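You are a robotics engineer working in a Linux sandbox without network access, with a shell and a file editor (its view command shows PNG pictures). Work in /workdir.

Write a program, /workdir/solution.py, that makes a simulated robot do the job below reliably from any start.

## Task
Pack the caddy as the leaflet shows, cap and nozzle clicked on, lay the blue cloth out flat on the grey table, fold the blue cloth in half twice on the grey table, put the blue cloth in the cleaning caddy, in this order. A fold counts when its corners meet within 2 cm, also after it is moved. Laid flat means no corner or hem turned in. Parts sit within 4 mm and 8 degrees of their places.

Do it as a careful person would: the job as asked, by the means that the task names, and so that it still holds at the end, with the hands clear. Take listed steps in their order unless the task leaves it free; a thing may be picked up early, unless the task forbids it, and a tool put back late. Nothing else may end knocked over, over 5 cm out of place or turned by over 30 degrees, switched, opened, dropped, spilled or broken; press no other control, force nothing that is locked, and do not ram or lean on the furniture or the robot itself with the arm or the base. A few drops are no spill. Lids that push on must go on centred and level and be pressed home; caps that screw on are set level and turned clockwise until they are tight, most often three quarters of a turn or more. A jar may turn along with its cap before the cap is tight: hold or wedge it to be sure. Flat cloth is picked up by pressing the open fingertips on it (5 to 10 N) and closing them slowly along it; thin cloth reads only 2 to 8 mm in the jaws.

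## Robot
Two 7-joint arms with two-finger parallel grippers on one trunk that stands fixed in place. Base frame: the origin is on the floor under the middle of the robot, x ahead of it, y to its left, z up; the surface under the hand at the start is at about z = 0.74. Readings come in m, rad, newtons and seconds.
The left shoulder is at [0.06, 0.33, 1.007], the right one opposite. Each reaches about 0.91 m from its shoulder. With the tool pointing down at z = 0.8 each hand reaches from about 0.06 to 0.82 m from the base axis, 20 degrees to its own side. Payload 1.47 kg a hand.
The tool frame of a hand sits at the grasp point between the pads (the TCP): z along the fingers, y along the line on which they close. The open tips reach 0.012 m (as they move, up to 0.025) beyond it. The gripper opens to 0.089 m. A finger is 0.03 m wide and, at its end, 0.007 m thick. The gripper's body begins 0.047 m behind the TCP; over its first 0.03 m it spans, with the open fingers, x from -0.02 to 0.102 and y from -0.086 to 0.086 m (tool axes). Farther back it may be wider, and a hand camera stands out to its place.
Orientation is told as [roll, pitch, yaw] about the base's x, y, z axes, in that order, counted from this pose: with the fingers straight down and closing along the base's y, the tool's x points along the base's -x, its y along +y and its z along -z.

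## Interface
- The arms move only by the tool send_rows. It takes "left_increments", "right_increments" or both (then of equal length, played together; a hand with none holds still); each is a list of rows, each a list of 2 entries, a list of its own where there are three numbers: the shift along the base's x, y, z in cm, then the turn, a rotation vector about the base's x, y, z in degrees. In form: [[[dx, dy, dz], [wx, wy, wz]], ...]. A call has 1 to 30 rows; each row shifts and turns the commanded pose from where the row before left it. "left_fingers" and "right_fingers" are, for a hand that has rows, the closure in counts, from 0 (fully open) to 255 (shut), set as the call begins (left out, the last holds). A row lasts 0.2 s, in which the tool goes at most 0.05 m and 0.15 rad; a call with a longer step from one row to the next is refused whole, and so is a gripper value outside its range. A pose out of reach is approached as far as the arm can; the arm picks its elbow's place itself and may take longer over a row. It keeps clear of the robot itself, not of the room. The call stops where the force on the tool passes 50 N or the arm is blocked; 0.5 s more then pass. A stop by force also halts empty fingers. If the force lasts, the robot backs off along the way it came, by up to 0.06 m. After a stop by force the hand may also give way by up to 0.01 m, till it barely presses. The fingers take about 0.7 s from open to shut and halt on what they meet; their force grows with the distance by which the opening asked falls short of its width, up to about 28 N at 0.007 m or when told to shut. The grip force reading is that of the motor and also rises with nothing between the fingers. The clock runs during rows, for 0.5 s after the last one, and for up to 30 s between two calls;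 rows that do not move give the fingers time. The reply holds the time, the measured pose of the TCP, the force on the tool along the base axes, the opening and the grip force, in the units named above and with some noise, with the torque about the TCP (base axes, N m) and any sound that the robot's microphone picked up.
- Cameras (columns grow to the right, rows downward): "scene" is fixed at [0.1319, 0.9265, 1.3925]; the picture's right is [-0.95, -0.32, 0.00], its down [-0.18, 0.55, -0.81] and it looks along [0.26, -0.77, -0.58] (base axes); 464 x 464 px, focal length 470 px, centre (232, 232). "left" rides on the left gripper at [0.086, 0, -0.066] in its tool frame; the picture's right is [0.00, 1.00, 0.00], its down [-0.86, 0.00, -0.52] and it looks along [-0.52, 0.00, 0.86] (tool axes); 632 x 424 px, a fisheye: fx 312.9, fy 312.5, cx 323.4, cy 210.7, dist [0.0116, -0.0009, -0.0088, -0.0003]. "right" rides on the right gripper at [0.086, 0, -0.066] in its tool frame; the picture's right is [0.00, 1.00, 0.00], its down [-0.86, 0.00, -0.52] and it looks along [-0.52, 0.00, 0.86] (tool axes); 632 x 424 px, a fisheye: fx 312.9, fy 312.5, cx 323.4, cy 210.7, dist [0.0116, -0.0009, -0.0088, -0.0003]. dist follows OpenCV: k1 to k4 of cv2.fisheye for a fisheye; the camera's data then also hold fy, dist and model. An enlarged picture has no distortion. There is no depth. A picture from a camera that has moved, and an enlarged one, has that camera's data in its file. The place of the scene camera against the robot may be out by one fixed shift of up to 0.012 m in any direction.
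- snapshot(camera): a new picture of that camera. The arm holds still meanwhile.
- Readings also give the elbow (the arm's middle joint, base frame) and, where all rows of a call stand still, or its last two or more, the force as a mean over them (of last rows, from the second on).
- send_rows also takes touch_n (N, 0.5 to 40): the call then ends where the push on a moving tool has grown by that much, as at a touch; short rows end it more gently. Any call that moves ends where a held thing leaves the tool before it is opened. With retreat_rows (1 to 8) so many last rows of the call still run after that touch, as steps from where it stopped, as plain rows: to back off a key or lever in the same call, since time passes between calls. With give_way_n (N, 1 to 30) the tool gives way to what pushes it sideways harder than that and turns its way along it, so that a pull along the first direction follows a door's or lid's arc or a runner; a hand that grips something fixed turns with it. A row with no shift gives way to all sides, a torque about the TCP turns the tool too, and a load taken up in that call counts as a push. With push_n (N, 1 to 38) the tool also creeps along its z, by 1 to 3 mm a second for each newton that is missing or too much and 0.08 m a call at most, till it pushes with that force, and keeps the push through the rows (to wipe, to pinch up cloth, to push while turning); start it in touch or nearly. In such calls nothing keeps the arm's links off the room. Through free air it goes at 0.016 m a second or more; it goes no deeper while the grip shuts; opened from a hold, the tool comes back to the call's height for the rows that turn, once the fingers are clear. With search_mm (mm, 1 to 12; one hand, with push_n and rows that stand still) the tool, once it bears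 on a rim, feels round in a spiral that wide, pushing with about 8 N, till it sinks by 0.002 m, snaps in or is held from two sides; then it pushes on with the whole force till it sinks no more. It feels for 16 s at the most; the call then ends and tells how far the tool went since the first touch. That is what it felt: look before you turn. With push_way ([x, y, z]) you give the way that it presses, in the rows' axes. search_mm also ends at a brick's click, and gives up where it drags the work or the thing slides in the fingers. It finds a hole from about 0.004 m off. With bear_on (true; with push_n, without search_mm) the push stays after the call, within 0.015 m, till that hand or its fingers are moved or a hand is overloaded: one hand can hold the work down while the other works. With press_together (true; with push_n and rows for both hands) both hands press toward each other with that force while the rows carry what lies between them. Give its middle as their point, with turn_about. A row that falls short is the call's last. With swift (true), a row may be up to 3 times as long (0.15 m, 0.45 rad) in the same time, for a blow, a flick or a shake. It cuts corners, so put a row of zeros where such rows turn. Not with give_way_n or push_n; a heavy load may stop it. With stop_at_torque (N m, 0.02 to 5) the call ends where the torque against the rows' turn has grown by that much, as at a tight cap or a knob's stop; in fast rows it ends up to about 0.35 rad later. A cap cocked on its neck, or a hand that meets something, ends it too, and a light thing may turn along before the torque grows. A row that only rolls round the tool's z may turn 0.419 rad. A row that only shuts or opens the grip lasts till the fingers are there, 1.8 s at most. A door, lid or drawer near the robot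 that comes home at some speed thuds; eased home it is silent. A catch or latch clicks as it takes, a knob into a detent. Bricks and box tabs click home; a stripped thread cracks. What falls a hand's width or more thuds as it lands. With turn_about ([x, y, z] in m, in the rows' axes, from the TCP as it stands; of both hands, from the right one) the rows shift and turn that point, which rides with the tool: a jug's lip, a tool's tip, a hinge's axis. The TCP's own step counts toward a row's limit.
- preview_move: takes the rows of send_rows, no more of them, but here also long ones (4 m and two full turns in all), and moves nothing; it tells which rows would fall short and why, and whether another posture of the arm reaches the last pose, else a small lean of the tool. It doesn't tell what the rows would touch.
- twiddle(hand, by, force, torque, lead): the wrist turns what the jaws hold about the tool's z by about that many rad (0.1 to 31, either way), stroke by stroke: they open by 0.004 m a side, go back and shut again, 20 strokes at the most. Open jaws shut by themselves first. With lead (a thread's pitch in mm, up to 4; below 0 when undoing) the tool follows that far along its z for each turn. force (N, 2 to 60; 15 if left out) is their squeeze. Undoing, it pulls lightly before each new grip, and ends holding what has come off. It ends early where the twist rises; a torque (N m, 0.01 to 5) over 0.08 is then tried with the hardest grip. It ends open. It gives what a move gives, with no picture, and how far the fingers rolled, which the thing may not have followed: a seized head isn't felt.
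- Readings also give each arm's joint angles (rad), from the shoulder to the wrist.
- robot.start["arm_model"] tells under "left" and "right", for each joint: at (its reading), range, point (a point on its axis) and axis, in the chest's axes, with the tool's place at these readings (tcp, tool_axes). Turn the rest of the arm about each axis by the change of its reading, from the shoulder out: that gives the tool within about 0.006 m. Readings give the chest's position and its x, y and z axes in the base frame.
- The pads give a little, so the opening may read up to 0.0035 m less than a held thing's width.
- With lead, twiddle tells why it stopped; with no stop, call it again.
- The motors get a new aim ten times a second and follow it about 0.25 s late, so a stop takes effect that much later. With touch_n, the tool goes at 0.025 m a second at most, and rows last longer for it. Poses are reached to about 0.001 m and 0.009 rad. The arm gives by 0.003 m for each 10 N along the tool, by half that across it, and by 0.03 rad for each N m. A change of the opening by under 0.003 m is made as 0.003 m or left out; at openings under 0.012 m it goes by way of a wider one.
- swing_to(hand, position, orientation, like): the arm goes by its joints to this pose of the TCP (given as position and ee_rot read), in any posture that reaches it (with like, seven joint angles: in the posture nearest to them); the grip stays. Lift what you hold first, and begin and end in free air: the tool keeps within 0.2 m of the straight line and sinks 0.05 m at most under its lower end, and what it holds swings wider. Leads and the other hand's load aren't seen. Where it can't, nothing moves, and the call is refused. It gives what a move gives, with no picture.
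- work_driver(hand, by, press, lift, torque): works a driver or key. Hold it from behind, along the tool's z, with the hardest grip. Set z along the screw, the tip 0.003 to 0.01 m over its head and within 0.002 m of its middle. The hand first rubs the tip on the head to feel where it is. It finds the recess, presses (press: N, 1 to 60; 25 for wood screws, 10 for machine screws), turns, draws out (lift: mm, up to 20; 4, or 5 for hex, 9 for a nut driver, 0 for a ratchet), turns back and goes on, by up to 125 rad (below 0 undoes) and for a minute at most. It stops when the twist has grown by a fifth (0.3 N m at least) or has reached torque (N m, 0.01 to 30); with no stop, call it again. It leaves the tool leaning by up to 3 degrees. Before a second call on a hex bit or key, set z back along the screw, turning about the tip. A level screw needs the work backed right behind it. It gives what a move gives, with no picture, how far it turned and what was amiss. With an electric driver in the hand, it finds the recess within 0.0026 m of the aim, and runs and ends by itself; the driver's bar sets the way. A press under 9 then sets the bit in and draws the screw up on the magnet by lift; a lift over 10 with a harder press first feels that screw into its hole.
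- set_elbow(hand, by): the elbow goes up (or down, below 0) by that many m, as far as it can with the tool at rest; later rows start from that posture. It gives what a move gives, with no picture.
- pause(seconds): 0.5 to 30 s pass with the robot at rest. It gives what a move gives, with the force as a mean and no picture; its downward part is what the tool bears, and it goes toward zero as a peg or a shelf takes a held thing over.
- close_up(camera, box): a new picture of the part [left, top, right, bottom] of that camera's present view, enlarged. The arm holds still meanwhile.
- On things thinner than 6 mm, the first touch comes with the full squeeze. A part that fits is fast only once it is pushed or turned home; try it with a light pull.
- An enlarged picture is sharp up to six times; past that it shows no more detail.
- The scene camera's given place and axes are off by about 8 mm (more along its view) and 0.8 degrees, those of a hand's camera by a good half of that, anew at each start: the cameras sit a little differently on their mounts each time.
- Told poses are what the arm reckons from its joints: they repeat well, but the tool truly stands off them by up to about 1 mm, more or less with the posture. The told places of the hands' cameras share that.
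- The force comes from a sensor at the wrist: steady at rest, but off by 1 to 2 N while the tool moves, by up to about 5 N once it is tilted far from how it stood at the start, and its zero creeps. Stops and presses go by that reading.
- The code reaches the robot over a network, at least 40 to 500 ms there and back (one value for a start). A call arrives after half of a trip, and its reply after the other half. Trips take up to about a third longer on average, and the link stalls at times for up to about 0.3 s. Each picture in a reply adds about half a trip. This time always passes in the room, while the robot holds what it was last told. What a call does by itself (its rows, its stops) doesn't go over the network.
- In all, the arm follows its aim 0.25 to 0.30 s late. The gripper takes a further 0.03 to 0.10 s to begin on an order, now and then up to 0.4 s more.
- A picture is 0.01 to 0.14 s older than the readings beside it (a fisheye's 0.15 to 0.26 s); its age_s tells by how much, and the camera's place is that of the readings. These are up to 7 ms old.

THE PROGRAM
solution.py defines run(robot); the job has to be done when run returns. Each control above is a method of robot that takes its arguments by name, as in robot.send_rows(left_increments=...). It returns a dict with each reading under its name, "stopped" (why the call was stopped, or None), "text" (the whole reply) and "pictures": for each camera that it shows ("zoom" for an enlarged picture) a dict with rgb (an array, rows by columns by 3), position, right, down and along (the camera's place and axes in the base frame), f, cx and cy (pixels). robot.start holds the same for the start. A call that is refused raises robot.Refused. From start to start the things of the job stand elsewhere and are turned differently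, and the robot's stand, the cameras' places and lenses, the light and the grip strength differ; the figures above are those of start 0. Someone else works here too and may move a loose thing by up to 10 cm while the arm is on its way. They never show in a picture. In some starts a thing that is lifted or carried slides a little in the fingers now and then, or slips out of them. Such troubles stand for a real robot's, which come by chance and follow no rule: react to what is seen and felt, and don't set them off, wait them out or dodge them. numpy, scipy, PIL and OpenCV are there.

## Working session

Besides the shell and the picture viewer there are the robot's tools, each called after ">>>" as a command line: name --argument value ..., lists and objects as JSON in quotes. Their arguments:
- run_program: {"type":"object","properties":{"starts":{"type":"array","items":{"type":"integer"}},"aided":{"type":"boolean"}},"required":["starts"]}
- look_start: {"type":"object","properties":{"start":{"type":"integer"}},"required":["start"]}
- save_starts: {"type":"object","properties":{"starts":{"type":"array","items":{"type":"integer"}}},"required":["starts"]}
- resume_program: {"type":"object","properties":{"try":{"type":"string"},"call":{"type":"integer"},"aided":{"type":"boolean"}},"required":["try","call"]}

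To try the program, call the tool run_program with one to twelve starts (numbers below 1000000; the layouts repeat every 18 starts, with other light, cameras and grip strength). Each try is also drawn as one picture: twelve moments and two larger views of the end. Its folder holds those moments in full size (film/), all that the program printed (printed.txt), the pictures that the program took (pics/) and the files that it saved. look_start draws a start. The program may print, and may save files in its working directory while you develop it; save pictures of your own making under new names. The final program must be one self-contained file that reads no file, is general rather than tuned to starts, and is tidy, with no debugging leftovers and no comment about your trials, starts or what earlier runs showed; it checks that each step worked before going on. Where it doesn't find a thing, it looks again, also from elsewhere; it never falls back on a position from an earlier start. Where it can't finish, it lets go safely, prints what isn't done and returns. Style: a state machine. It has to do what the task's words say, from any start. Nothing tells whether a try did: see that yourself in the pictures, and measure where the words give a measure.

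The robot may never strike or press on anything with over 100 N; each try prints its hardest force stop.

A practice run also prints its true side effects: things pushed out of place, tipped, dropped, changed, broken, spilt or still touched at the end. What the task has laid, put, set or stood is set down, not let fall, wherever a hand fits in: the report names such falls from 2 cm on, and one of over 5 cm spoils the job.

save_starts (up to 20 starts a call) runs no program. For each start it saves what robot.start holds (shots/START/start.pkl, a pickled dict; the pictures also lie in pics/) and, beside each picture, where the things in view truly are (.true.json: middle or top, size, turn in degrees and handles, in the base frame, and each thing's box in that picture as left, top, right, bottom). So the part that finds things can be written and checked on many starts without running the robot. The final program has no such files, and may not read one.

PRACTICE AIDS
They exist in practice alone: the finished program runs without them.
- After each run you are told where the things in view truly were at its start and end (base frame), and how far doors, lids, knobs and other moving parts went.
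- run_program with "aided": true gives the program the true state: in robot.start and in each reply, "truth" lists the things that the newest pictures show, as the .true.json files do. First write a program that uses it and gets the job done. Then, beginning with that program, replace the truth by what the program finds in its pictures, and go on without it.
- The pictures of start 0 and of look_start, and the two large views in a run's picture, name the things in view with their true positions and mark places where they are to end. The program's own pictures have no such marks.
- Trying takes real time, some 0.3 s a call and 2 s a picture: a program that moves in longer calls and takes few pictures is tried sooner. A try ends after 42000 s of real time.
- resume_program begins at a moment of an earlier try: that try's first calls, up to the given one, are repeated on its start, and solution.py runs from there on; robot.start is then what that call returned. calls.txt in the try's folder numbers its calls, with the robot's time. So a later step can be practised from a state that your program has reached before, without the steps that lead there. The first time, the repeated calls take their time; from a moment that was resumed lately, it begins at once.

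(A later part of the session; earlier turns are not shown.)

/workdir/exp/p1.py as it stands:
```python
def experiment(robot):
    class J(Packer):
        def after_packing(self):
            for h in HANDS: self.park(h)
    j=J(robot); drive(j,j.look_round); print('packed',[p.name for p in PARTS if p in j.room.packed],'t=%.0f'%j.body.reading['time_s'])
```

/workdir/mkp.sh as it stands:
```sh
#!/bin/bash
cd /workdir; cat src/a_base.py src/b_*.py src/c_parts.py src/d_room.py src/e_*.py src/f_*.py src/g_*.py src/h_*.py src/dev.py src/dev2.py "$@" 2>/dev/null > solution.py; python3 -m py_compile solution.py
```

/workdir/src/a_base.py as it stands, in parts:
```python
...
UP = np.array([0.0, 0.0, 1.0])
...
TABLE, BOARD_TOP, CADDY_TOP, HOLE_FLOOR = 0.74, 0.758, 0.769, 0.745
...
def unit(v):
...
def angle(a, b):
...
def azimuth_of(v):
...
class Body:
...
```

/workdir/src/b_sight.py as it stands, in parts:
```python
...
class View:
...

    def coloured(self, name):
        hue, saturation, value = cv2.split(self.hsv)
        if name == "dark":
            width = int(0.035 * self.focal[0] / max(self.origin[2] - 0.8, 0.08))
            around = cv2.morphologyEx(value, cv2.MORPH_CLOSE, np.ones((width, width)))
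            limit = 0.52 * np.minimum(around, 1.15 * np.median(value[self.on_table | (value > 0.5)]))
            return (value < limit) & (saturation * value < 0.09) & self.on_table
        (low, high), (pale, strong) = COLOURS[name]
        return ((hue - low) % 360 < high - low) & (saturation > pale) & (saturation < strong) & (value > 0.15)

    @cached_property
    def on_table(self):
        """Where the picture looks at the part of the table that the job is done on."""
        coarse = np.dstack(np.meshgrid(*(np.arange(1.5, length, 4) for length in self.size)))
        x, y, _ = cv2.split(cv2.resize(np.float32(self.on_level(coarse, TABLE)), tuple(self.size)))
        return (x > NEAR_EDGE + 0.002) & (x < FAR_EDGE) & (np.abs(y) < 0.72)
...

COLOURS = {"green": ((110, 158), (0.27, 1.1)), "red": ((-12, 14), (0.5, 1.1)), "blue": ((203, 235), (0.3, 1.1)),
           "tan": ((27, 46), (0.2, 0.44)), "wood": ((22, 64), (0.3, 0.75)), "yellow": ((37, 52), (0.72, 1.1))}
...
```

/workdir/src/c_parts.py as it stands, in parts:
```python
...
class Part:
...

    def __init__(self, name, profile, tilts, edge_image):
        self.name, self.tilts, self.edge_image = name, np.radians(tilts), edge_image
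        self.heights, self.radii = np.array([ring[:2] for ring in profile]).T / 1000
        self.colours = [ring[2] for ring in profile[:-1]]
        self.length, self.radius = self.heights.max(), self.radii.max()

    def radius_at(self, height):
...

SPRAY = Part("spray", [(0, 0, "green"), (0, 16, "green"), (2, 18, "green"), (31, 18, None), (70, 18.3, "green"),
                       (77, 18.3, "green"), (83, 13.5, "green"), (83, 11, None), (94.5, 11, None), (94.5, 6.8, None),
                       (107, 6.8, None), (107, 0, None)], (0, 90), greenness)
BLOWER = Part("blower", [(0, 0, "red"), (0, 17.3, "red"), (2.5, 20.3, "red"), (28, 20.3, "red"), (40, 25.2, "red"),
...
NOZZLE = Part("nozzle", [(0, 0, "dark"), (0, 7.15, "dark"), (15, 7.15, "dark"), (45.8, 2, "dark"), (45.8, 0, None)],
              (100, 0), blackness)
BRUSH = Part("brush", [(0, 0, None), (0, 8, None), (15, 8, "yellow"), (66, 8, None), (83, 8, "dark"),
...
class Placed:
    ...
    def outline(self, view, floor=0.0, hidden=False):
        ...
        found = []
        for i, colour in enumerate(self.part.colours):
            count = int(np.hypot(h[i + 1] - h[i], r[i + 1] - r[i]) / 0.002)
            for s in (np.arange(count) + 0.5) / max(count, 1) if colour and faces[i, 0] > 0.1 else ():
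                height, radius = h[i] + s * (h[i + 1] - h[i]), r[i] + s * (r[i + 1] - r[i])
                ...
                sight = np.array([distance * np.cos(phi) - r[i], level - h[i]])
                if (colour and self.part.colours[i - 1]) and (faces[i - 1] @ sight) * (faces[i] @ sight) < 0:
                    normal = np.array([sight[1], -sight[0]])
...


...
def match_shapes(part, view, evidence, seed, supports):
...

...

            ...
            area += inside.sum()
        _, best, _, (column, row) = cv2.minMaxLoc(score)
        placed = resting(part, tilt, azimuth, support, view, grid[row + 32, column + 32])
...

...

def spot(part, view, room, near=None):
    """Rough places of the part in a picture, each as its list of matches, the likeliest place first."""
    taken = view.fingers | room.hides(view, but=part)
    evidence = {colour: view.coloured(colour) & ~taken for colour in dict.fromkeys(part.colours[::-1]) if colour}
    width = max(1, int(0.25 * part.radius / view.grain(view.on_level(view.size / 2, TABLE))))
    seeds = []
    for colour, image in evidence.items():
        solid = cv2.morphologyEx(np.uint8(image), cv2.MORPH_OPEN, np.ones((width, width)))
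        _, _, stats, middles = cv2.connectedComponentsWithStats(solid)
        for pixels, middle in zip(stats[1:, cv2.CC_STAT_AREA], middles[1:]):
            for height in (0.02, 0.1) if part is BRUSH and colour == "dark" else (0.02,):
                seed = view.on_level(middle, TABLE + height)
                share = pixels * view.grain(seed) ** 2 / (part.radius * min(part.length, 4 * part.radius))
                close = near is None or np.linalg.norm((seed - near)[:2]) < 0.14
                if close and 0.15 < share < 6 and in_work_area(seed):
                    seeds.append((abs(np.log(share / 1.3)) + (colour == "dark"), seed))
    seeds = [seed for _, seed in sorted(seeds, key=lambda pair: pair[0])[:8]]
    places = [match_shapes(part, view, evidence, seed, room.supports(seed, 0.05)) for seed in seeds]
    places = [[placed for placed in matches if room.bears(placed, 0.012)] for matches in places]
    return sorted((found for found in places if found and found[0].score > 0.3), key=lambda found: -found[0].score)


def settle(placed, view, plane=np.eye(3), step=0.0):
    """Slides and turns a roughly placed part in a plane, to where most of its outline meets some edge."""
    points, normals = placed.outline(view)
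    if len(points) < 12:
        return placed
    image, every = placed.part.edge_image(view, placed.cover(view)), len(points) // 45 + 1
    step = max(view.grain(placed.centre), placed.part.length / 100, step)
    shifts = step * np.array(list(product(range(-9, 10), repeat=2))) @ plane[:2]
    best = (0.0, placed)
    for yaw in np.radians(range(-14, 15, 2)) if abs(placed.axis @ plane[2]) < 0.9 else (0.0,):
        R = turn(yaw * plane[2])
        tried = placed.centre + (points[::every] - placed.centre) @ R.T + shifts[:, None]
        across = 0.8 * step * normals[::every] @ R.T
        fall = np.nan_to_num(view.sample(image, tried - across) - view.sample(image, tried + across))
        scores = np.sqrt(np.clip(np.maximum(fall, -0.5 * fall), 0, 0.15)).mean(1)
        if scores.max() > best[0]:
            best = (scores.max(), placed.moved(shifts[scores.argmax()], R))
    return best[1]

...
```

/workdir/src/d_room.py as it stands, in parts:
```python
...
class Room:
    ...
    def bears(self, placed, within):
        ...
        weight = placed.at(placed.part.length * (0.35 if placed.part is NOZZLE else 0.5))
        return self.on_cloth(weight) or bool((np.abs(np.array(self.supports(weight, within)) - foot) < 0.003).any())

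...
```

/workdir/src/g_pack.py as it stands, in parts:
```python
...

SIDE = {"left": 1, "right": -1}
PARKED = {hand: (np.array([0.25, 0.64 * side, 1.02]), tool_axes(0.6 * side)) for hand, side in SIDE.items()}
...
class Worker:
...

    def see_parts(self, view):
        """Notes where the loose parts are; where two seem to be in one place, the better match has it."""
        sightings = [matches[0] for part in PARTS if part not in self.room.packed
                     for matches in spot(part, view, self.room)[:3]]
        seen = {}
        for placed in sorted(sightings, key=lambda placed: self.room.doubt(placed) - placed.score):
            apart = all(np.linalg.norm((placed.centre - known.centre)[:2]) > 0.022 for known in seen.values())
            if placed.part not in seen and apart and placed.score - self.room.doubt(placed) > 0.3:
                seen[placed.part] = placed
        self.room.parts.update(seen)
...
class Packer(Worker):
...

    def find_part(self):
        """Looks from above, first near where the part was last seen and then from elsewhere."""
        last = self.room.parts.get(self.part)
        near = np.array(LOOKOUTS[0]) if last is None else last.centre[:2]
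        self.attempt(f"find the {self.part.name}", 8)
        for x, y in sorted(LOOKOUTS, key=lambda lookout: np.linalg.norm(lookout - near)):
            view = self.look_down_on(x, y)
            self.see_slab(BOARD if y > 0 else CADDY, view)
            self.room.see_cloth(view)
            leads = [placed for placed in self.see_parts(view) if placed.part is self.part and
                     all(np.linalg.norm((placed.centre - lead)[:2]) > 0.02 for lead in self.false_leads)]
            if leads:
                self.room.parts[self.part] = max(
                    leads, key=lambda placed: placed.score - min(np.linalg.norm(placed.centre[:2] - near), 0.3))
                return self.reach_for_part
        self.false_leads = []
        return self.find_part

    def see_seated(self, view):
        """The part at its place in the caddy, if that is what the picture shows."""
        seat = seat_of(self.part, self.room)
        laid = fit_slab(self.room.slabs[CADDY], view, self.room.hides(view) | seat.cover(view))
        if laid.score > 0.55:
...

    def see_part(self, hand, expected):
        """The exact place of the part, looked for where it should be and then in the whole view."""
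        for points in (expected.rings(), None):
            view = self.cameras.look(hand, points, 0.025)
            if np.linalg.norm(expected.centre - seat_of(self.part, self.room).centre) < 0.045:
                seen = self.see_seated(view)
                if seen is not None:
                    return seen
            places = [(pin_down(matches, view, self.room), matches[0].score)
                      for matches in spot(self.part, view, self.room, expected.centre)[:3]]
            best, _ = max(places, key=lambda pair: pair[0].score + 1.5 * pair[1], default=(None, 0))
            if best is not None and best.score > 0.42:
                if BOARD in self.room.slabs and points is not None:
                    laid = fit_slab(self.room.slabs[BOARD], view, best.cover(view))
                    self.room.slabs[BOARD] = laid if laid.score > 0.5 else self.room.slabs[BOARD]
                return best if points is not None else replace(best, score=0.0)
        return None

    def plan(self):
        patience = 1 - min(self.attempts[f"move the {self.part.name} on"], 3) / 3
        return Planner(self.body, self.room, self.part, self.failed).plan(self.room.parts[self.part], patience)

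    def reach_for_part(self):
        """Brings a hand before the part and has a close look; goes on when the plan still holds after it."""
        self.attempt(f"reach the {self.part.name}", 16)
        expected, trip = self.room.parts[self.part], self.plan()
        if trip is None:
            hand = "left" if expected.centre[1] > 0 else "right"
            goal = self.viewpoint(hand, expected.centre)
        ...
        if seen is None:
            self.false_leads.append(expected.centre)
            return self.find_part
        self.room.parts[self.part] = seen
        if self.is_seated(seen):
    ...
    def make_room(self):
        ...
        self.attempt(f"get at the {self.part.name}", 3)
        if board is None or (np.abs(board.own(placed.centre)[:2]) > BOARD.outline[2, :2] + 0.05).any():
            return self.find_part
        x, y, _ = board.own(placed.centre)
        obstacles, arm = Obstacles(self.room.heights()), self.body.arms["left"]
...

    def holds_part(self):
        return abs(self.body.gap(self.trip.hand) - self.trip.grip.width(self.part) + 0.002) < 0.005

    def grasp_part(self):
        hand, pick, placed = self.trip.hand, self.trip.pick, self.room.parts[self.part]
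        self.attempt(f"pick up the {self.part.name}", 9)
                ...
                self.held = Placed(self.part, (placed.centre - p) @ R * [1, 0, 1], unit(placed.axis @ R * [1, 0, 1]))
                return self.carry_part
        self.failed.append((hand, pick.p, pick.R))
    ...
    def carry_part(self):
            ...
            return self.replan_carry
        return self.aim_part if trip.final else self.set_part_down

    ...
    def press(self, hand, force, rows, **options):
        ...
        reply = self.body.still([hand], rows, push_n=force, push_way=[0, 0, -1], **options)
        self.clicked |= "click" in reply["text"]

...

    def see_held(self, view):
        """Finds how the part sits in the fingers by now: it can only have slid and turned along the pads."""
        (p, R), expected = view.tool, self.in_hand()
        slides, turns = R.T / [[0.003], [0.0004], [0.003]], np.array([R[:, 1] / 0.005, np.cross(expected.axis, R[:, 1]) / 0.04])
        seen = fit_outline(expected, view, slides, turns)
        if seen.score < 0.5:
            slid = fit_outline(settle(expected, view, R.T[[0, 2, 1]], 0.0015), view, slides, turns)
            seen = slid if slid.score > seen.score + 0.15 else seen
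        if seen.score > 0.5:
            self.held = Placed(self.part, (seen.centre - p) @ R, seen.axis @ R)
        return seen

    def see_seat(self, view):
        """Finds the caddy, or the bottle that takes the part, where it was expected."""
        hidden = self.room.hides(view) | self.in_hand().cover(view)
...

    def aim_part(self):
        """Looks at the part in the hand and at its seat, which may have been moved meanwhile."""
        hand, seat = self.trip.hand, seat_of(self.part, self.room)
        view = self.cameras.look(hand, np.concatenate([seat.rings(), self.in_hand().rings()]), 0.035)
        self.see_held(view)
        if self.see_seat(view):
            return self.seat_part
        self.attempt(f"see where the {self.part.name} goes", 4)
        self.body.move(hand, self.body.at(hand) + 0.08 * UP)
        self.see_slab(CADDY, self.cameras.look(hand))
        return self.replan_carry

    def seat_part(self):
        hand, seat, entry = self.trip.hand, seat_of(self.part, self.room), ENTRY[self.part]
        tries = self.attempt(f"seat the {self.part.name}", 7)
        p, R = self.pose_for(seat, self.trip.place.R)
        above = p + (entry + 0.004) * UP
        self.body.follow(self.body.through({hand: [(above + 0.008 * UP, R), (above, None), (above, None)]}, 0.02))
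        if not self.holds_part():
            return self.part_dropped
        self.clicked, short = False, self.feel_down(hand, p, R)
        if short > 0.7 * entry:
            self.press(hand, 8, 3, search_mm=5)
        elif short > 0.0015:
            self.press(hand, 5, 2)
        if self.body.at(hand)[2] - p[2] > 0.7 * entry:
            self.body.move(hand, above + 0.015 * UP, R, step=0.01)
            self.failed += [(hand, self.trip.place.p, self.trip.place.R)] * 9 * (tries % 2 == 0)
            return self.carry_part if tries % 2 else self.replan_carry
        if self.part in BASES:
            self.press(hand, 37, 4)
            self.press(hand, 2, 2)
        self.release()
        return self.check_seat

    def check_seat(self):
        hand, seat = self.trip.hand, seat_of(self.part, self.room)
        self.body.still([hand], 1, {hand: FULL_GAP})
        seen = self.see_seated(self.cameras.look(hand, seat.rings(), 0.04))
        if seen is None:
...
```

```bash
cd /workdir; cat > t/x.py <<'E'
exec(open('/workdir/t/ed.py').read())
func(C,'spot','''
def spot(part, view, room, near=None):
    """Rough places of the part in a picture, each as its list of matches."""
    taken = view.fingers | room.hides(view, but=part)
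    evidence = {colour: view.coloured(colour) & ~taken for colour in dict.fromkeys(part.colours[::-1]) if colour}
    width = max(1, int(min(0.25 * part.radius, 0.003) / view.grain(view.on_level(view.size / 2, TABLE))))
    seeds = []
    for colour, image in evidence.items():
        solid = cv2.morphologyEx(np.uint8(image), cv2.MORPH_OPEN, np.ones((width, width)))
        _, _, stats, middles = cv2.connectedComponentsWithStats(solid)
        for pixels, middle in zip(stats[1:, cv2.CC_STAT_AREA], middles[1:]):
            for height in (0.02, 0.09) if part is SPRAY or part is BRUSH and colour == "dark" else (0.02,):
                seed = view.on_level(middle, TABLE + height)
                share = pixels * view.grain(seed) ** 2 / (part.radius * min(part.length, 4 * part.radius))
                close = near is None or np.linalg.norm((seed - near)[:2]) < 0.14
                if close and 0.15 < share < 6 and in_work_area(seed):
                    seeds.append((abs(np.log(share / 1.3)) + (colour == "dark"), seed))
    seeds = [seed for _, seed in sorted(seeds, key=lambda pair: pair[0])[:8]]
    places = [match_shapes(part, view, evidence, seed, room.supports(seed, 0.05)) for seed in seeds]
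    places = [[placed for placed in matches if room.bears(placed, 0.012)] for matches in places]
    return [matches for matches in places if matches and matches[0].score > 0.3]


def merit(placed):
    """A rough match's score, made up for the plain sections that the spray and the brush have."""
    return placed.score * {SPRAY: 1.3, BRUSH: 1.8}.get(placed.part, 1.0)


def sightings(parts, view, room, near=None):
    """Rough places of these parts, the likeliest first; where two overlap in the picture, the better match has it."""
    kept, covers = [], []
    for matches in sorted((m for part in parts for m in spot(part, view, room, near)), key=lambda m: -merit(m[0])):
        cover = matches[0].cover(view)
        if all((cover & known).sum() < 0.35 * min(cover.sum(), known.sum()) for known in covers):
            kept, covers = kept + [matches], covers + [cover]
    return kept


def ruled_out(placed, view, seen):
    """Whether the close view that shows the seen part has no room for that other one, or shows its place bare."""
    spine, other_spine = (p.at(np.linspace(0.15, 0.85, 9) * p.part.length) for p in (placed, seen))
    if np.linalg.norm(spine[:, None] - other_spine, axis=-1).min() < 0.6 * (placed.part.radius + seen.part.radius):
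        return True
    shown = view.sample(view.fingers | seen.cover(view), spine) < 0.5
    own = np.any([view.coloured(colour) for colour in set(placed.part.colours) - {None}], axis=0)
    width = int(0.016 / view.grain(placed.centre))
    return shown.all() and not (view.sample(cv2.dilate(np.uint8(own), np.ones((width, width))), spine) > 0.5).any()
''')
func(G,'see_parts','''
    def see_parts(self, view):
        """Notes where the loose parts are, and gives all their sightings."""
        found = [matches[0] for matches in sightings(set(PARTS) - self.room.packed, view, self.room)]
        for placed in sorted(found, key=lambda placed: merit(placed) - self.room.doubt(placed)):
            if merit(placed) - self.room.doubt(placed) > 0.3:
                self.room.parts[placed.part] = placed
        return found
''')
func(G,'see_part','''
    def see_part(self, hand, expected):
        """The exact place of the part, looked for where it should be and then in the whole view."""
        for points in (expected.rings(), None):
            view = self.cameras.look(hand, points, 0.025)
            if np.linalg.norm(expected.centre - seat_of(self.part, self.room).centre) < 0.045:
                seen = self.see_seated(view)
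                if seen is not None:
                    return seen
            rivals = {self.part, CAP} if self.part is SPRAY else {self.part}
            leads = [m for m in sightings(rivals, view, self.room, expected.centre) if m[0].part is self.part]
            places = [(pin_down(matches, view, self.room), matches[0].score) for matches in leads[:3]]
            best, _ = max(places, key=lambda pair: pair[0].score + 1.5 * pair[1], default=(None, 0))
            if best is not None and best.score > 0.42:
                self.see_surroundings(view, best)
                return best if points is not None else replace(best, score=0.0)
        return None

    def see_surroundings(self, view, seen):
        """Sets right what a close view of a part shows of the board and of the other loose parts."""
        if BOARD in self.room.slabs:
            laid = fit_slab(self.room.slabs[BOARD], view, seen.cover(view))
            if laid.score > 0.5:
                self.room.lay(laid)
        for part in set(self.room.parts) - self.room.packed - {seen.part}:
            if ruled_out(self.room.parts[part], view, seen):
                del self.room.parts[part]
''')
func(G,'holds_part','''
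    def holds_part(self):
        width = self.trip.grip.width(self.part)
        return 0.7 * width < self.body.gap(self.trip.hand) < width + 0.003
''')
sub(G,'self.clicked |= "click" in reply["text"]','self.clicked |= any(sound in reply["text"] for sound in ("snap", "click"))')
func(G,'see_held','''
    def see_held(self, view):
        """Finds how the part sits in the fingers by now: it can only have slid and turned along the pads."""
        (p, R), expected = view.tool, self.in_hand()
        slides = R.T / [[0.003], [0.0004], [0.003]]
        turns = np.array([R[:, 1] / 0.005, np.cross(expected.axis, R[:, 1]) / 0.04])
        seen = fit_outline(expected, view, 2 * slides, 3 * turns)
        if seen.score < 0.5:
            slid = fit_outline(settle(expected, view, R.T[[0, 2, 1]], 0.0015), view, slides, turns)
            seen = slid if slid.score > max(seen.score + 0.2, 0.55) else seen
        if seen.score > 0.45:
            self.held = Placed(self.part, (seen.centre - p) @ R, seen.axis @ R)
        return seen
''')
func(G,'carry_part','''
    def carry_to(self, p, R):
        return self.travel({self.trip.hand: (p, R)}, self.held.rings(8).reshape(-1, 3), but=(self.part,))

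    def carry_part(self):
        """Takes the part before its seat or over its stopover; a low hand first has a look at the seat from above."""
        trip, hand = self.trip, self.trip.hand
        self.attempt(f"carry the {self.part.name}", 14)
        if trip.final and is_low(trip.place.R):
            R = tool_axes(azimuth_of(np.cross(UP, trip.place.R[:, 1])), 0.35)
            mouth = trip.target.at(ENTRY[self.part])
            arrived = self.carry_to(mouth - R @ [0.05, 0, 0.12], R)
            if arrived and self.holds_part() and not self.see_seat(self.cameras.look(hand, mouth, 0.075)):
                return self.find_seat
        target = seat_of(self.part, self.room) if trip.final else trip.target
        p, R = self.pose_for(target, trip.place.R)
        goal = stand_off(p, R, ENTRY[self.part] + 0.02) if trip.final else p + 0.03 * UP
        arrived = self.holds_part() and self.carry_to(goal, R)
        if not self.holds_part():
            return self.part_dropped
        if not arrived:
            self.failed.append((hand, trip.place.p, trip.place.R))
            return self.replan_carry
        return self.aim_part if trip.final else self.set_part_down
''')
func(G,'aim_part','''
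    def aim_part(self):
        """Looks at the part in the hand and at its seat, which may have been moved meanwhile."""
        hand, seat = self.trip.hand, seat_of(self.part, self.room)
        view = self.cameras.look(hand, np.concatenate([seat.rings(), self.in_hand().rings()]), 0.035)
        self.see_held(view)
        return self.seat_part if is_low(view.tool[1]) or self.see_seat(view) else self.find_seat

    def find_seat(self):
        hand = self.trip.hand
        self.attempt(f"see where the {self.part.name} goes", 5)
        self.carry_to(*overhead(*self.room.slabs[CADDY].centre[:2], 1.2))
        self.see_slab(CADDY, self.cameras.look(hand))
        return self.replan_carry if self.holds_part() else self.part_dropped
''')
func(G,'seat_part','''
    def seat_part(self):
        """Feels the part into its place, searching round where it lands on the rim, and presses a push fit home."""
        hand, seat, entry = self.trip.hand, seat_of(self.part, self.room), ENTRY[self.part]
        tries, pushed_on = self.attempt(f"seat the {self.part.name}", 7), self.part in BASES
        p, R = self.pose_for(seat, self.trip.place.R)
        above = p + (entry + 0.004) * UP
        self.body.follow(self.body.through({hand: [(above + 0.008 * UP, R), (above, None), (above, None)]}, 0.02))
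        if not self.holds_part():
            return self.part_dropped
        self.clicked, short = False, self.feel_down(hand, p, R)
        if short > 0.7 * entry:
            self.press(hand, 36 if pushed_on else 8, 3, search_mm=5)
        elif short > 0.0015 and not pushed_on:
            self.press(hand, 5, 2)
        if not self.clicked and (self.body.at(hand)[2] - p[2] > 0.7 * entry or pushed_on and short < -0.0012):
            self.body.move(hand, above + 0.015 * UP, R, step=0.01)
            if tries % 2 == 0:
                self.failed.append((hand, self.trip.place.p, self.trip.place.R))
            return self.find_seat
        if pushed_on:
            if not self.clicked:
                self.press(hand, 37, 4)
            self.press(hand, 2, 2)
        self.release()
        return self.check_seat
''')
sub(G,'''SIDE = {"left"''','''def is_low(R):
    """Whether a hand turned like that sees the table at a grazing angle."""
    return R[2, 2] > -0.62


SIDE = {"left"''')
sub(G,'''        if board is None or (np.abs(board.own(placed.centre)[:2]) > BOARD.outline[2, :2] + 0.05).any():
            return self.find_part
''','''        beside = board is not None and (np.abs(board.own(placed.centre)[:2]) < BOARD.outline[2, :2] + 0.05).all()
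        if not beside or placed.centre[2] - placed.part.rise(placed.axis) > TABLE + 0.006:
            return self.find_part
''')
sub(G,'''leads, key=lambda placed: placed.score - min''','''leads, key=lambda placed: merit(placed) - min''')
E
python3 t/x.py && cat > t/q2.py <<'E'
exec(open('/workdir/t/ld.py').read())
SH=np.array([[.06,.33,1],[.06,-.33,1]])
for st in [int(a) for a in sys.argv[1:]]:
    V=views(f'022_start{st}'); ks=sorted(V); L=[n for n in ks if V[n][0].hand=='left']; v,T=V[L[0]]; vr=V[[n for n in ks if V[n][0].hand=='right'][0]][0]
    r=Room(SH)
    for slab,w in((CADDY,vr),(BOARD,v)): r.slabs[slab]=fit_slab(spot_slab(slab,w,r),w,w.fingers)
    r.see_cloth(v); t0=time.time(); S=sightings(PARTS,v,r); line=''
    for n in NAMES:
        line+=' |%s '%PN[n].name[:3]+' '.join('%.2f:%d'%(merit(m[0]),1000*np.linalg.norm((m[0].centre-T[n]['centre'])[:2])) for m in [m for m in S if m[0].part is PN[n]][:3])
    v,T=V[L[1]]; t1=time.time()-t0
    leads=[m for m in sightings({SPRAY,CAP},v,r,np.array(T['screen spray']['centre']) if 'screen spray' in T else None) if m[0].part is SPRAY]
    print(st,'%.1fs'%t1,line,'|| close',[(round(m[0].score,2),round(p.score,2),int(1000*np.linalg.norm(p.centre-T['screen spray']['centre']))) for m in leads[:3] for p in [pin_down(m,v,r)] if 'screen spray' in T])
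E
(python3 t/q2.py 0 1 2 3 4 5 &  python3 t/q2.py 6 7 8 9 10 11; wait) 2>&1 | sed 's/np.float64//g' | sort -n
```

```text
0 3.0s  |spr 1.03:3 |blo 0.88:6 |cap  |noz 0.47:8 |bru 0.76:6 0.66:736 || close []
1 4.0s  |spr 0.94:4 |blo 0.90:9 |cap  |noz 0.69:0 0.33:335 |bru 0.72:4 || close [((0.53), 0.58, 1)]
2 3.2s  |spr 0.78:3 |blo 0.87:7 |cap 0.76:4 |noz 0.62:1 0.38:180 0.31:491 |bru 0.66:4 || close []
3 3.2s  |spr 0.68:7 |blo 0.81:3 |cap  |noz 0.63:3 0.36:433 0.33:228 |bru 0.71:11 0.54:7 || close []
4 3.4s  |spr 0.56:2 |blo 0.87:2 |cap 0.84:1 |noz 0.73:0 0.66:121 0.55:473 |bru 0.74:4 || close []
5 4.5s  |spr 0.93:3 |blo 0.87:2 |cap 0.83:7 |noz 0.50:1 0.45:335 0.43:172 |bru 0.66:5 || close [((0.57), 0.55, 1)]
6 4.1s  |spr 0.80:8 |blo 0.87:2 |cap 0.91:1 |noz 0.51:8 0.41:100 0.32:583 |bru 0.67:2 0.57:718 || close [((0.66), 0.8, 0)]
7 3.0s  |spr 0.70:2 |blo 0.88:14 |cap 0.88:2 |noz 0.54:8 0.37:274 |bru 0.67:4 0.59:723 || close [((0.64), 0.8, 0)]
8 3.3s  |spr 0.63:2 |blo 0.85:2 |cap 0.92:1 |noz 0.46:357 0.45:2 0.42:76 |bru 0.72:2 || close []
9 2.8s  |spr  |blo 0.86:1 |cap 0.91:1 0.34:100 |noz 0.67:4 0.37:209 0.35:136 |bru 0.58:4 || close []
10 3.1s  |spr 1.05:1 |blo 0.89:1 |cap 0.85:3 |noz 0.58:121 0.51:225 0.45:62 |bru 0.84:45 0.56:734 || close [((0.6), 0.66, 0), ((0.58), 0.22, 45)]
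11 3.2s  |spr 0.96:0 |blo 0.88:2 |cap 0.82:2 |noz 0.61:241 0.46:6 0.46:209 |bru 0.79:4 || close [((0.74), 0.48, 71)]
```

```bash
cd /workdir; cat > t/q3.py <<'E'
exec(open('/workdir/t/ld.py').read())
SH=np.array([[.06,.33,1],[.06,-.33,1]]); ims=[]
for st,k in [(0,1),(2,1),(3,1),(8,1),(11,1),(0,0),(1,0),(3,0),(9,0),(10,0)]:
    V=views(f'022_start{st}'); ks=sorted(V); L=[n for n in ks if V[n][0].hand=='left']; v,T=V[L[0]]; vr=V[[n for n in ks if V[n][0].hand=='right'][0]][0]
    r=Room(SH)
    for slab,w in((CADDY,vr),(BOARD,v)): r.slabs[slab]=fit_slab(spot_slab(slab,w,r),w,w.fingers)
    r.see_cloth(v); v,T=V[L[k]]
    al=[m[0] for p in ((SPRAY,CAP) if st!=10 else (NOZZLE,BRUSH)) for m in spot(p,v,r)]
    print(st,k,[(p.part.name,round(float(merit(p)),2),int(np.degrees(p.tilt)),int(1000*np.linalg.norm(p.centre-T[{v_:k_ for k_,v_ in PN.items()}[p.part]]['centre'])) if {v_:k_ for k_,v_ in PN.items()}[p.part] in T else None) for p in al])
    im=np.uint8(np.clip(v.rgb*140,0,255))[:,:,::-1].copy()
    for p in al:
        cs,_=cv2.findContours(np.uint8(p.cover(v)),0,1); cv2.drawContours(im,cs,-1,(255,0,255) if p.part in(SPRAY,BRUSH) else (0,255,255),1)
    if k==0: im=im[20:404,100:484]
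    ims.append(label(cv2.resize(im,(380,380),interpolation=cv2.INTER_AREA),st))
tile(ims,5)
E
python3 t/q3.py
```

```text
0 1 []
2 1 [('spray', 0.68, 90, 726), ('spray', 0.66, 90, 724), ('cap', 0.8, 0, 4)]
3 1 []
8 1 [('spray', 0.48, 90, 795), ('spray', 0.49, 90, 713), ('cap', 0.88, 0, 1)]
11 1 [('spray', 0.96, 90, 78), ('spray', 0.88, 90, 4), ('spray', 0.93, 90, 54), ('cap', 0.46, 180, 323), ('cap', 0.78, 90, 312)]
0 0 [('spray', 0.84, 90, 45), ('spray', 0.82, 90, 44), ('spray', 1.03, 90, 3), ('cap', 0.71, 90, 167)]
1 0 [('spray', 0.89, 90, 51), ('spray', 0.9, 90, 51), ('spray', 0.94, 90, 4), ('spray', 0.92, 90, 3), ('cap', 0.32, 90, 314), ('cap', 0.77, 90, 283)]
3 0 [('spray', 0.68, 0, 19), ('spray', 0.57, 0, 19), ('cap', 0.43, 90, 184)]
9 0 [('spray', 0.64, 90, 141), ('spray', 0.66, 90, 87), ('spray', 0.68, 90, 143), ('spray', 0.67, 90, 79), ('cap', 0.34, 90, 102), ('cap', 0.91, 90, 1)]
10 0 [('nozzle', 0.58, 100, 121), ('nozzle', 0.42, 0, 158), ('nozzle', 0.45, 100, 65), ('nozzle', 0.51, 100, 226), ('nozzle', 0.34, 100, 105), ('nozzle', 0.66, 100, 4), ('brush', 0.56, 88, 736), ('brush', 0.76, 0, 44), ('brush', 0.83, 0, 48), ('brush', 0.84, 0, 45), ('brush', 0.73, 0, 48), ('brush', 0.61, 88, 75)]
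```

View /workdir/v/a.png

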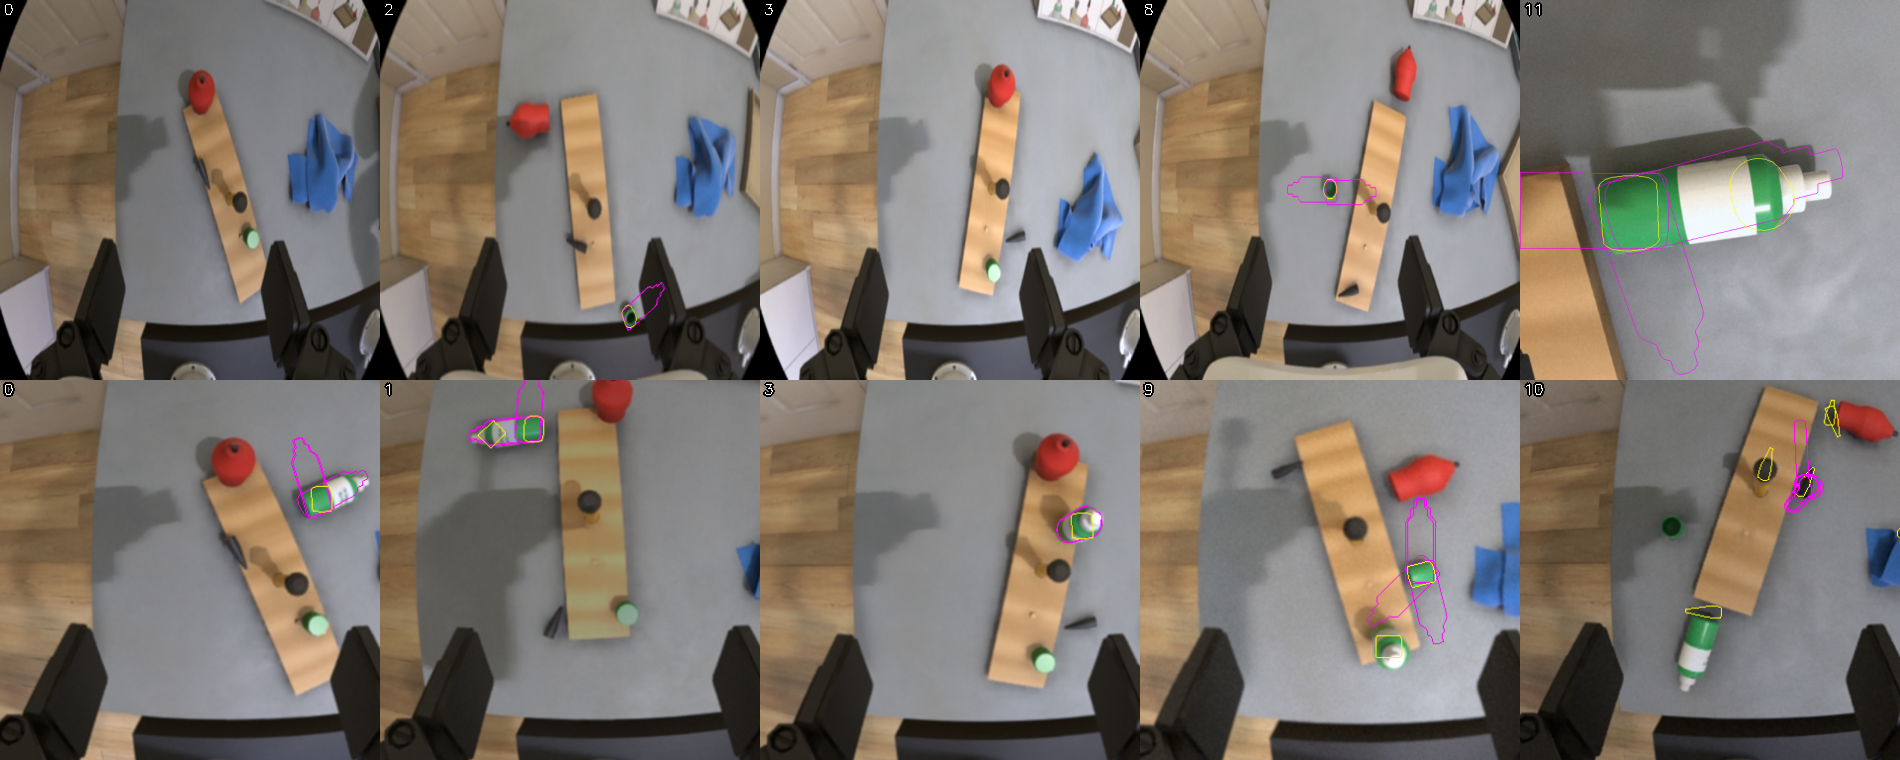

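```bash
cd /workdir; cat > t/q4.py <<'E'
exec(open('/workdir/t/ld.py').read())
SH=np.array([[.06,.33,1],[.06,-.33,1]])
for st in (1,5,6,7,10):
    V=views(f'022_start{st}'); ks=sorted(V); L=[n for n in ks if V[n][0].hand=='left']; v,T=V[L[0]]; vr=V[[n for n in ks if V[n][0].hand=='right'][0]][0]
    r=Room(SH)
    for slab,w in((CADDY,vr),(BOARD,v)): r.slabs[slab]=fit_slab(spot_slab(slab,w,r),w,w.fingers)
    v,T=V[L[1]]; c=np.array(T['screen spray']['centre'])
    p=min((pin_down(m,v,r) for m in spot(SPRAY,v,r)),key=lambda p:np.linalg.norm(p.centre-c))
    h=np.arange(0,108,1.)/1000; a=p.at(h); f=v.origin-a; f=unit(f-np.outer(f@p.axis,p.axis)); P=a+f*np.array([SPRAY.radius_at(x) for x in h])[:,None]
    g=v.sample(v.coloured('green'),P)>.5; s=v.sample(v.hsv,P)
    print(st,int(np.degrees(p.tilt)),np.flatnonzero(np.diff(g*1)).tolist(),'label',s[50].round(2),s[60].round(2),'head',s[90].round(2),s[100].round(2),'table',np.median(v.hsv[v.on_table&(v.hsv[...,1]<.1)],0).round(2))
E
python3 t/q4.py
```

```text
1 90 [1, 2, 36, 70, 82] label [232.13   0.14   1.31] [231.62   0.14   1.31] head [230.6    0.12   1.28] [227.85   0.09   1.25] table [62.53  0.02  0.82]
5 90 [1, 2, 36, 70, 82] label [16.49  0.02  1.71] [38.74  0.14  1.15] head [40.31  0.11  1.11] [38.25  0.1   1.14] table [206.18   0.02   0.95]
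6 0 [29, 36, 70, 82] label [35.34  0.22  0.84] [37.78  0.2   0.86] head [38.56  0.2   0.87] [39.81  0.19  0.85] table [210.19   0.02   0.85]
7 0 [0, 74, 82] label [88.68  0.11  0.81] [103.72   0.12   0.85] head [64.19  0.14  1.03] [35.28  0.08  1.16] table [82.29  0.02  0.97]
10 90 [38, 70, 81, 82, 84] label [40.73  0.1   1.05] [340.44   0.03   1.57] head [12.51  0.03  1.55] [76.08  0.03  1.55] table [225.76   0.05   0.92]
```

```bash
cd /workdir; cat > t/x.py <<'E'
exec(open('/workdir/t/ed.py').read())
func(B,'coloured','''
    def coloured(self, name):
        hue, saturation, value = cv2.split(self.hsv)
        metre = self.focal[0] / max(self.origin[2] - 0.8, 0.08)
        if name == "dark":
            around = cv2.morphologyEx(value, cv2.MORPH_CLOSE, np.ones((int(0.035 * metre),) * 2))
            limit = 0.52 * np.minimum(around, 1.15 * np.median(value[self.on_table | (value > 0.5)]))
            return (value < limit) & (saturation * value < 0.09) & self.on_table
        if name == "white":
            around = cv2.morphologyEx(value, cv2.MORPH_OPEN, np.ones((int(0.04 * metre),) * 2))
            warm = (hue > 15) & (hue < 65) & (saturation > 0.08) & (value > 0.6)
            return (saturation < 0.24) & (warm | (value > 1.2 * np.maximum(around, 0.85)))
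        (low, high), (pale, strong) = COLOURS[name]
        return ((hue - low) % 360 < high - low) & (saturation > pale) & (saturation < strong) & (value > 0.15)
''')
sub(B,'"green": ((110, 158), (0.27, 1.1))','"green": ((105, 158), (0.17, 1.1))')
sub(C,'''(31, 18, None), (70, 18.3, "green"),
                       (77, 18.3, "green"), (83, 13.5, "green"), (83, 11, None), (94.5, 11, None), (94.5, 6.8, None),
                       (107, 6.8, None), (107, 0, None)]''','''(37, 18, "white"), (70.5, 18.3, "green"),
                       (77, 18.3, "green"), (83, 13.5, "green"), (83, 11, "white"), (94.5, 11, "white"),
                       (94.5, 6.8, "white"), (107, 6.8, "white"), (107, 0, None)]''')
sub(C,'''        self.colours = [ring[2] for ring in profile[:-1]]
''','''        self.colours = [ring[2] for ring in profile[:-1]]
        self.edged = [colour not in (None, "white") for colour in self.colours]
''')
sub(C,'for i, colour in enumerate(self.part.colours):','for i, edged in enumerate(self.part.edged):')
sub(C,'if colour and faces[i, 0] > 0.1 else ()','if edged and faces[i, 0] > 0.1 else ()')
sub(C,'if (colour and self.part.colours[i - 1]) and (faces','if edged and self.part.edged[i - 1] and (faces')
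sub(C,'''        _, best, _, (column, row) = cv2.minMaxLoc(score)''','''        _, best, _, (column, row) = cv2.minMaxLoc(score, np.uint8(around[50:13:-1, 50:13:-1]))''')
sub(C,'''    for colour, image in evidence.items():
        solid = cv2.morphologyEx(np.uint8(image), cv2''','''    for colour in (colour for colour in evidence if colour != "white"):
        solid = cv2.morphologyEx(np.uint8(evidence[colour]), cv2''')
sub(C,'''    """A rough match's score, made up for the plain sections that the spray and the brush have."""
    return placed.score * {SPRAY: 1.3, BRUSH: 1.8}.get(placed.part, 1.0)''','''    """A rough match's score, made up for what the parts of several colours lose by them."""
    return placed.score * {SPRAY: 1.4, BRUSH: 1.6}.get(placed.part, 1.0)''')
func(C,'sightings','''
def sightings(parts, view, room, near=None):
    """Rough places of these parts, the likeliest first; none overlaps a better one of its own part, or another's best."""
    kept, claims = [], []
    for matches in sorted((m for part in parts for m in spot(part, view, room, near)), key=lambda m: -merit(m[0])):
        part, cover = matches[0].part, matches[0].cover(view)
        if all((cover & claim).sum() < 0.35 * min(cover.sum(), claim.sum()) for claim, only in claims if only in (None, part)):
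            claims.append((cover, part if any(known[0].part is part for known in kept) else None))
            kept.append(matches)
    return kept
''')
sub(D,'''        return self.on_cloth(weight) or''','''        if placed.part is BRUSH and placed.axis[2] > 0.9 and abs(foot - HOLE_FLOOR) > 0.003:
            return False
        return self.on_cloth(weight) or''')
E
python3 t/x.py; sed -i 's/v,T=V\[L\[1\]\]; t1/v,T=V[[n for n in ks if V[n][0].fisheye is None][0]]; t1/' t/q2.py
(python3 t/q2.py 0 1 2 3 4 5 &  python3 t/q2.py 6 7 8 9 10 11; wait) 2>&1 | sed 's/np.float64//g' | sort -n
```

```text
0 3.9s  |spr 1.10:3 |blo 0.88:6 |cap 0.55:5 |noz 0.47:8 |bru 0.62:1 0.58:736 || close [((0.51), 0.59, 3)]
1 3.9s  |spr 1.01:1 |blo 0.90:9 |cap 0.47:3 |noz 0.69:0 0.33:335 |bru 0.64:4 || close [((0.62), 0.54, 1)]
2 3.0s  |spr 0.81:2 |blo 0.87:7 |cap 0.85:3 |noz 0.62:1 0.38:180 0.31:491 |bru 0.58:4 || close [((0.67), 0.65, 0)]
3 3.2s  |spr 0.82:8 |blo 0.81:3 |cap 0.74:9 |noz 0.63:3 0.36:433 0.33:228 |bru 0.60:3 || close [((0.66), 0.65, 2)]
4 3.5s  |spr 0.67:2 |blo 0.87:2 |cap 0.87:0 |noz 0.73:0 0.66:121 0.55:473 |bru 0.56:6 || close []
5 3.8s  |spr 1.09:4 |blo 0.87:2 |cap 0.86:7 |noz 0.50:1 0.45:335 0.43:172 |bru 0.59:5 || close []
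6 4.2s  |spr 0.95:9 |blo 0.87:2 |cap 0.85:1 |noz 0.51:8 0.41:100 0.32:583 |bru 0.60:2 0.51:718 || close [((0.75), 0.72, 0)]
7 3.0s  |spr 0.88:1 |blo 0.88:14 |cap 0.92:2 |noz 0.54:8 0.37:274 |bru 0.58:3 0.53:723 || close [((0.75), 0.8, 0)]
8 3.2s  |spr 0.67:0 |blo 0.85:2 |cap 0.88:1 |noz 0.46:357 0.45:2 0.42:76 |bru 0.64:2 || close [((0.63), 0.51, 3)]
9 3.1s  |spr 0.73:2 |blo 0.86:1 |cap 0.91:1 |noz 0.67:4 0.35:136 |bru 0.52:4 || close [((0.42), 0.29, 51)]
10 4.3s  |spr 1.18:3 |blo 0.89:1 |cap 0.92:2 |noz 0.66:4 0.58:121 0.42:157 |bru 0.69:1 0.50:734 || close [((0.58), 0.63, 0)]
11 4.5s  |spr 1.00:3 |blo 0.88:2 |cap 0.83:3 |noz 0.61:241 0.46:6 0.46:209 |bru 0.70:4 || close [((0.69), 0.69, 1)]
```

```bash
cd /workdir; sed -i 's/placed.score \* {SPRAY: 1.4, BRUSH: 1.6}.get(placed.part, 1.0)/placed.score * (1.65 if placed.part in (SPRAY, BRUSH) else 1.0)/' src/c_parts.py
(python3 t/q2.py 0 1 2 3 4 5 &  python3 t/q2.py 6 7 8 9 10 11; wait) 2>&1 | sed 's/np.float64//g' | sort -n; (python3 t/tp.py close 1 2 4 5 6 8 & python3 t/tp.py close 9 10 11 12 14 16; wait) | sort -n
```

```text
0 2.6s  |spr 1.29:3 |blo 0.88:6 |cap 0.55:5 |noz 0.47:8 |bru 0.64:1 0.60:736 || close [((0.51), 0.59, 3)]
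1 3.8s  |spr 1.19:1 |blo 0.90:9 |cap 0.47:3 |noz 0.69:0 0.33:335 |bru 0.66:4 || close [((0.62), 0.54, 1)]
2 4.6s  |spr 0.96:2 |blo 0.87:7 |cap 0.85:3 |noz 0.62:1 0.38:180 0.31:491 |bru 0.60:4 || close [((0.67), 0.65, 0)]
3 3.7s  |spr 0.97:8 |blo 0.81:3 |cap 0.74:9 |noz 0.63:3 0.36:433 0.33:228 |bru 0.61:3 || close [((0.66), 0.65, 2)]
4 3.7s  |spr 0.79:2 |blo 0.87:2 |cap 0.87:0 |noz 0.73:0 0.66:121 0.55:473 |bru 0.58:6 || close []
5 4.1s  |spr 1.28:4 |blo 0.87:2 |cap 0.86:7 |noz 0.50:1 0.45:335 0.43:172 |bru 0.61:5 || close [((0.42), 0.52, 2)]
6 4.3s  |spr 1.12:9 |blo 0.87:2 |cap 0.85:1 |noz 0.51:8 0.41:100 0.32:583 |bru 0.61:2 0.52:718 || close [((0.75), 0.72, 0)]
7 3.1s  |spr 1.03:1 |blo 0.88:14 |cap 0.92:2 |noz 0.54:8 0.37:274 |bru 0.60:3 0.54:723 || close [((0.75), 0.8, 0)]
8 3.6s  |spr 0.79:0 |blo 0.85:2 |cap 0.88:1 |noz 0.46:357 0.45:2 0.42:76 |bru 0.66:2 || close [((0.63), 0.51, 3)]
9 3.1s  |spr 0.86:2 |blo 0.86:1 |cap 0.91:1 |noz 0.67:4 0.35:136 |bru 0.54:4 || close [((0.42), 0.29, 51)]
10 3.5s  |spr 1.40:3 |blo 0.89:1 |cap 0.92:2 |noz 0.66:4 0.58:121 0.42:157 |bru 0.71:1 0.51:734 || close [((0.58), 0.63, 0)]
11 3.8s  |spr 1.18:3 |blo 0.88:2 |cap 0.83:3 |noz 0.61:241 0.46:6 0.46:209 |bru 0.72:4 || close [((0.69), 0.69, 1)]
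1 8s  |spr 0.67/1.4 0.69/0.7 |blo 0.95/0.5 0.84/0.5 |cap 0.99/1.1 1.00/1.0 |noz 0.91/0.9 0.96/0.2 |bru 0.50/0.3 0.69/0.6
2 7s  |spr 0.57/0.6 1.00/0.9 |blo 1.00/0.6 1.00/0.5 |cap 0.63/0.6 1.00/0.7 |noz 0.96/1.4 0.82/1.1 |bru 0.46/1.0!![ 0.  1. -0.] t0 0.69/0.4
4 9s  |spr 0.69/0.5 0.97/0.9 |blo 0.89/1.3 0.93/0.6 |cap 0.95/1.1 1.00/1.3 |noz 0.71/1.4 0.89/1.7 |bru 0.49/0.1!![-0.  0.  0.] t0 0.64/0.7
5 9s  |spr 0.63/1.4 0.61/1.0 |blo 0.95/1.8 0.83/1.0 |cap 1.00/1.3 1.00/1.0 |noz 0.69/1.4 0.95/1.6 |bru 0.54/1.1 0.64/1.4
6 8s  |spr 0.69/0.6 0.52/0.5 |blo 0.91/0.8 0.87/0.3 |cap 0.94/0.2 0.94/0.2 |noz 0.88/0.2 0.91/0.1 |bru 0.57/0.7 0.69/0.3
8 7s  |spr 0.63/1.0 0.99/0.7 |blo 0.94/1.0 0.99/0.9 |cap 0.73/1.4 1.00/1.9 |noz 0.41/27.8!![ 28.  22. -10.] t69 0.81/1.8 |bru 0.54/0.2 0.64/0.7
9 9s  |spr 0.62/1.0 1.00/1.1 |blo 0.95/1.1 0.86/1.1 |cap 0.97/0.5 1.00/0.7 |noz 0.96/0.8 0.96/0.4 |bru 0.49/0.6!![0. 1. 0.] t0 0.78/0.8
10 9s  |spr 0.63/0.3 0.69/0.3 |blo 0.90/0.5 0.90/0.5 |cap 0.84/0.5 1.00/0.3 |noz 0.95/0.6 0.95/0.2 |bru 0.53/0.4 0.64/0.3
11 7s  |spr 0.66/1.2 0.64/1.6 |blo 1.00/1.1 1.00/0.8 |cap 0.95/1.3 1.00/0.8 |noz 0.98/1.0 0.96/0.6 |bru 0.49/0.2!![ 0. -0.  0.] t0 0.64/1.0
12 9s  |spr 0.65/0.7 0.70/0.7 |blo 0.98/0.7 1.00/1.0 |cap 1.00/1.0 1.00/0.6 |noz 0.91/0.7 0.43/16.2!![-16.   9.  -0.] t99 |bru 0.62/1.0 0.69/0.4
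14 10s  |spr 0.68/0.4 0.70/1.1 |blo 0.98/0.5 0.73/0.9 |cap 0.99/1.4 0.99/0.9 |noz 0.91/0.7 0.91/1.1 |bru 0.51/0.4 0.64/0.9
16 7s  |spr 0.67/0.5 1.00/0.5 |blo 0.99/0.4 1.00/1.1 |cap 1.00/0.6 1.00/0.8 |noz 0.97/0.3 0.91/1.6 |bru 0.62/0.3 0.67/0.8
```

```bash
cd /workdir; cat > t/x.py <<'E'
exec(open('/workdir/t/ed.py').read())
sub(C,'''    def __init__(self, name, profile, tilts, edge_image):
        self.name, self.tilts, self.edge_image = name, np.radians(tilts), edge_image''','''    def __init__(self, name, profile, tilts, edge_image, fair_fit=0.42):
        self.name, self.tilts, self.edge_image, self.fair_fit = name, np.radians(tilts), edge_image, fair_fit''')
sub(C,'(100, 0), blackness)','(100, 0), blackness, 0.55)')
sub(G,'best.score > 0.42:','best.score > self.part.fair_fit:')
func(G,'find_part','''
    def find_part(self):
        """Looks from above, first near where the part was last seen and then from elsewhere."""
        last = self.room.parts.get(self.part)
        near = np.array(LOOKOUTS[0]) if last is None else last.centre[:2]
        self.attempt(f"find the {self.part.name}", 8)

        def promise(placed):
            return merit(placed) - 0.2 * sum(np.linalg.norm((placed.centre - lead)[:2]) < 0.02 for lead in self.false_leads)

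        for x, y in sorted(LOOKOUTS, key=lambda lookout: np.linalg.norm(lookout - near)):
            view = self.look_down_on(x, y)
            self.see_slab(BOARD if y > 0 else CADDY, view)
            self.room.see_cloth(view)
            leads = [placed for placed in self.see_parts(view) if placed.part is self.part and promise(placed) > 0.33]
            if leads:
                self.room.parts[self.part] = max(
                    leads, key=lambda placed: promise(placed) - min(np.linalg.norm(placed.centre[:2] - near), 0.3))
                return self.reach_for_part
        self.false_leads = []
        return self.find_part
''')
sub(G,'''            self.false_leads.append(expected.centre)
''','''            self.false_leads.append(expected.centre)
            self.failed += [(hand, trip.pick.p, trip.pick.R)] if trip else []
''')
E
python3 t/x.py; ./mkp.sh exp/p1.py; cat t/lay.py
```

```text
import json,glob,numpy as np
for s in range(18):
    T={}
    for f in glob.glob(f'shots/{s}/**/*.true.json',recursive=True):
        d=json.load(open(f)); d=d if isinstance(d,list) else d.get('things',d)
        for t in d:
            if isinstance(t,dict) and 'centre' in t: T[t['name']]=t
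    line='%2d'%s
    for n in('screen spray','air blower','spray cap','blower nozzle','keyboard brush'):
        t=T.get(n)
        line+=' |%s '%n.split()[1][:3]+('%.2f %.2f %.3f t%d'%(*t['centre'],t['tilt']) if t else '?')
    for n in T:
        if 'board' in n and 'brush' not in n or n=='cleaning caddy': line+=' |%s %.2f %.2f y%d'%(n[-5:],*T[n]['centre'][:2],T[n]['yaw'])
    print(line)
print(list(T)); print(T['blower nozzle']); print(T['cleaning caddy'])
```

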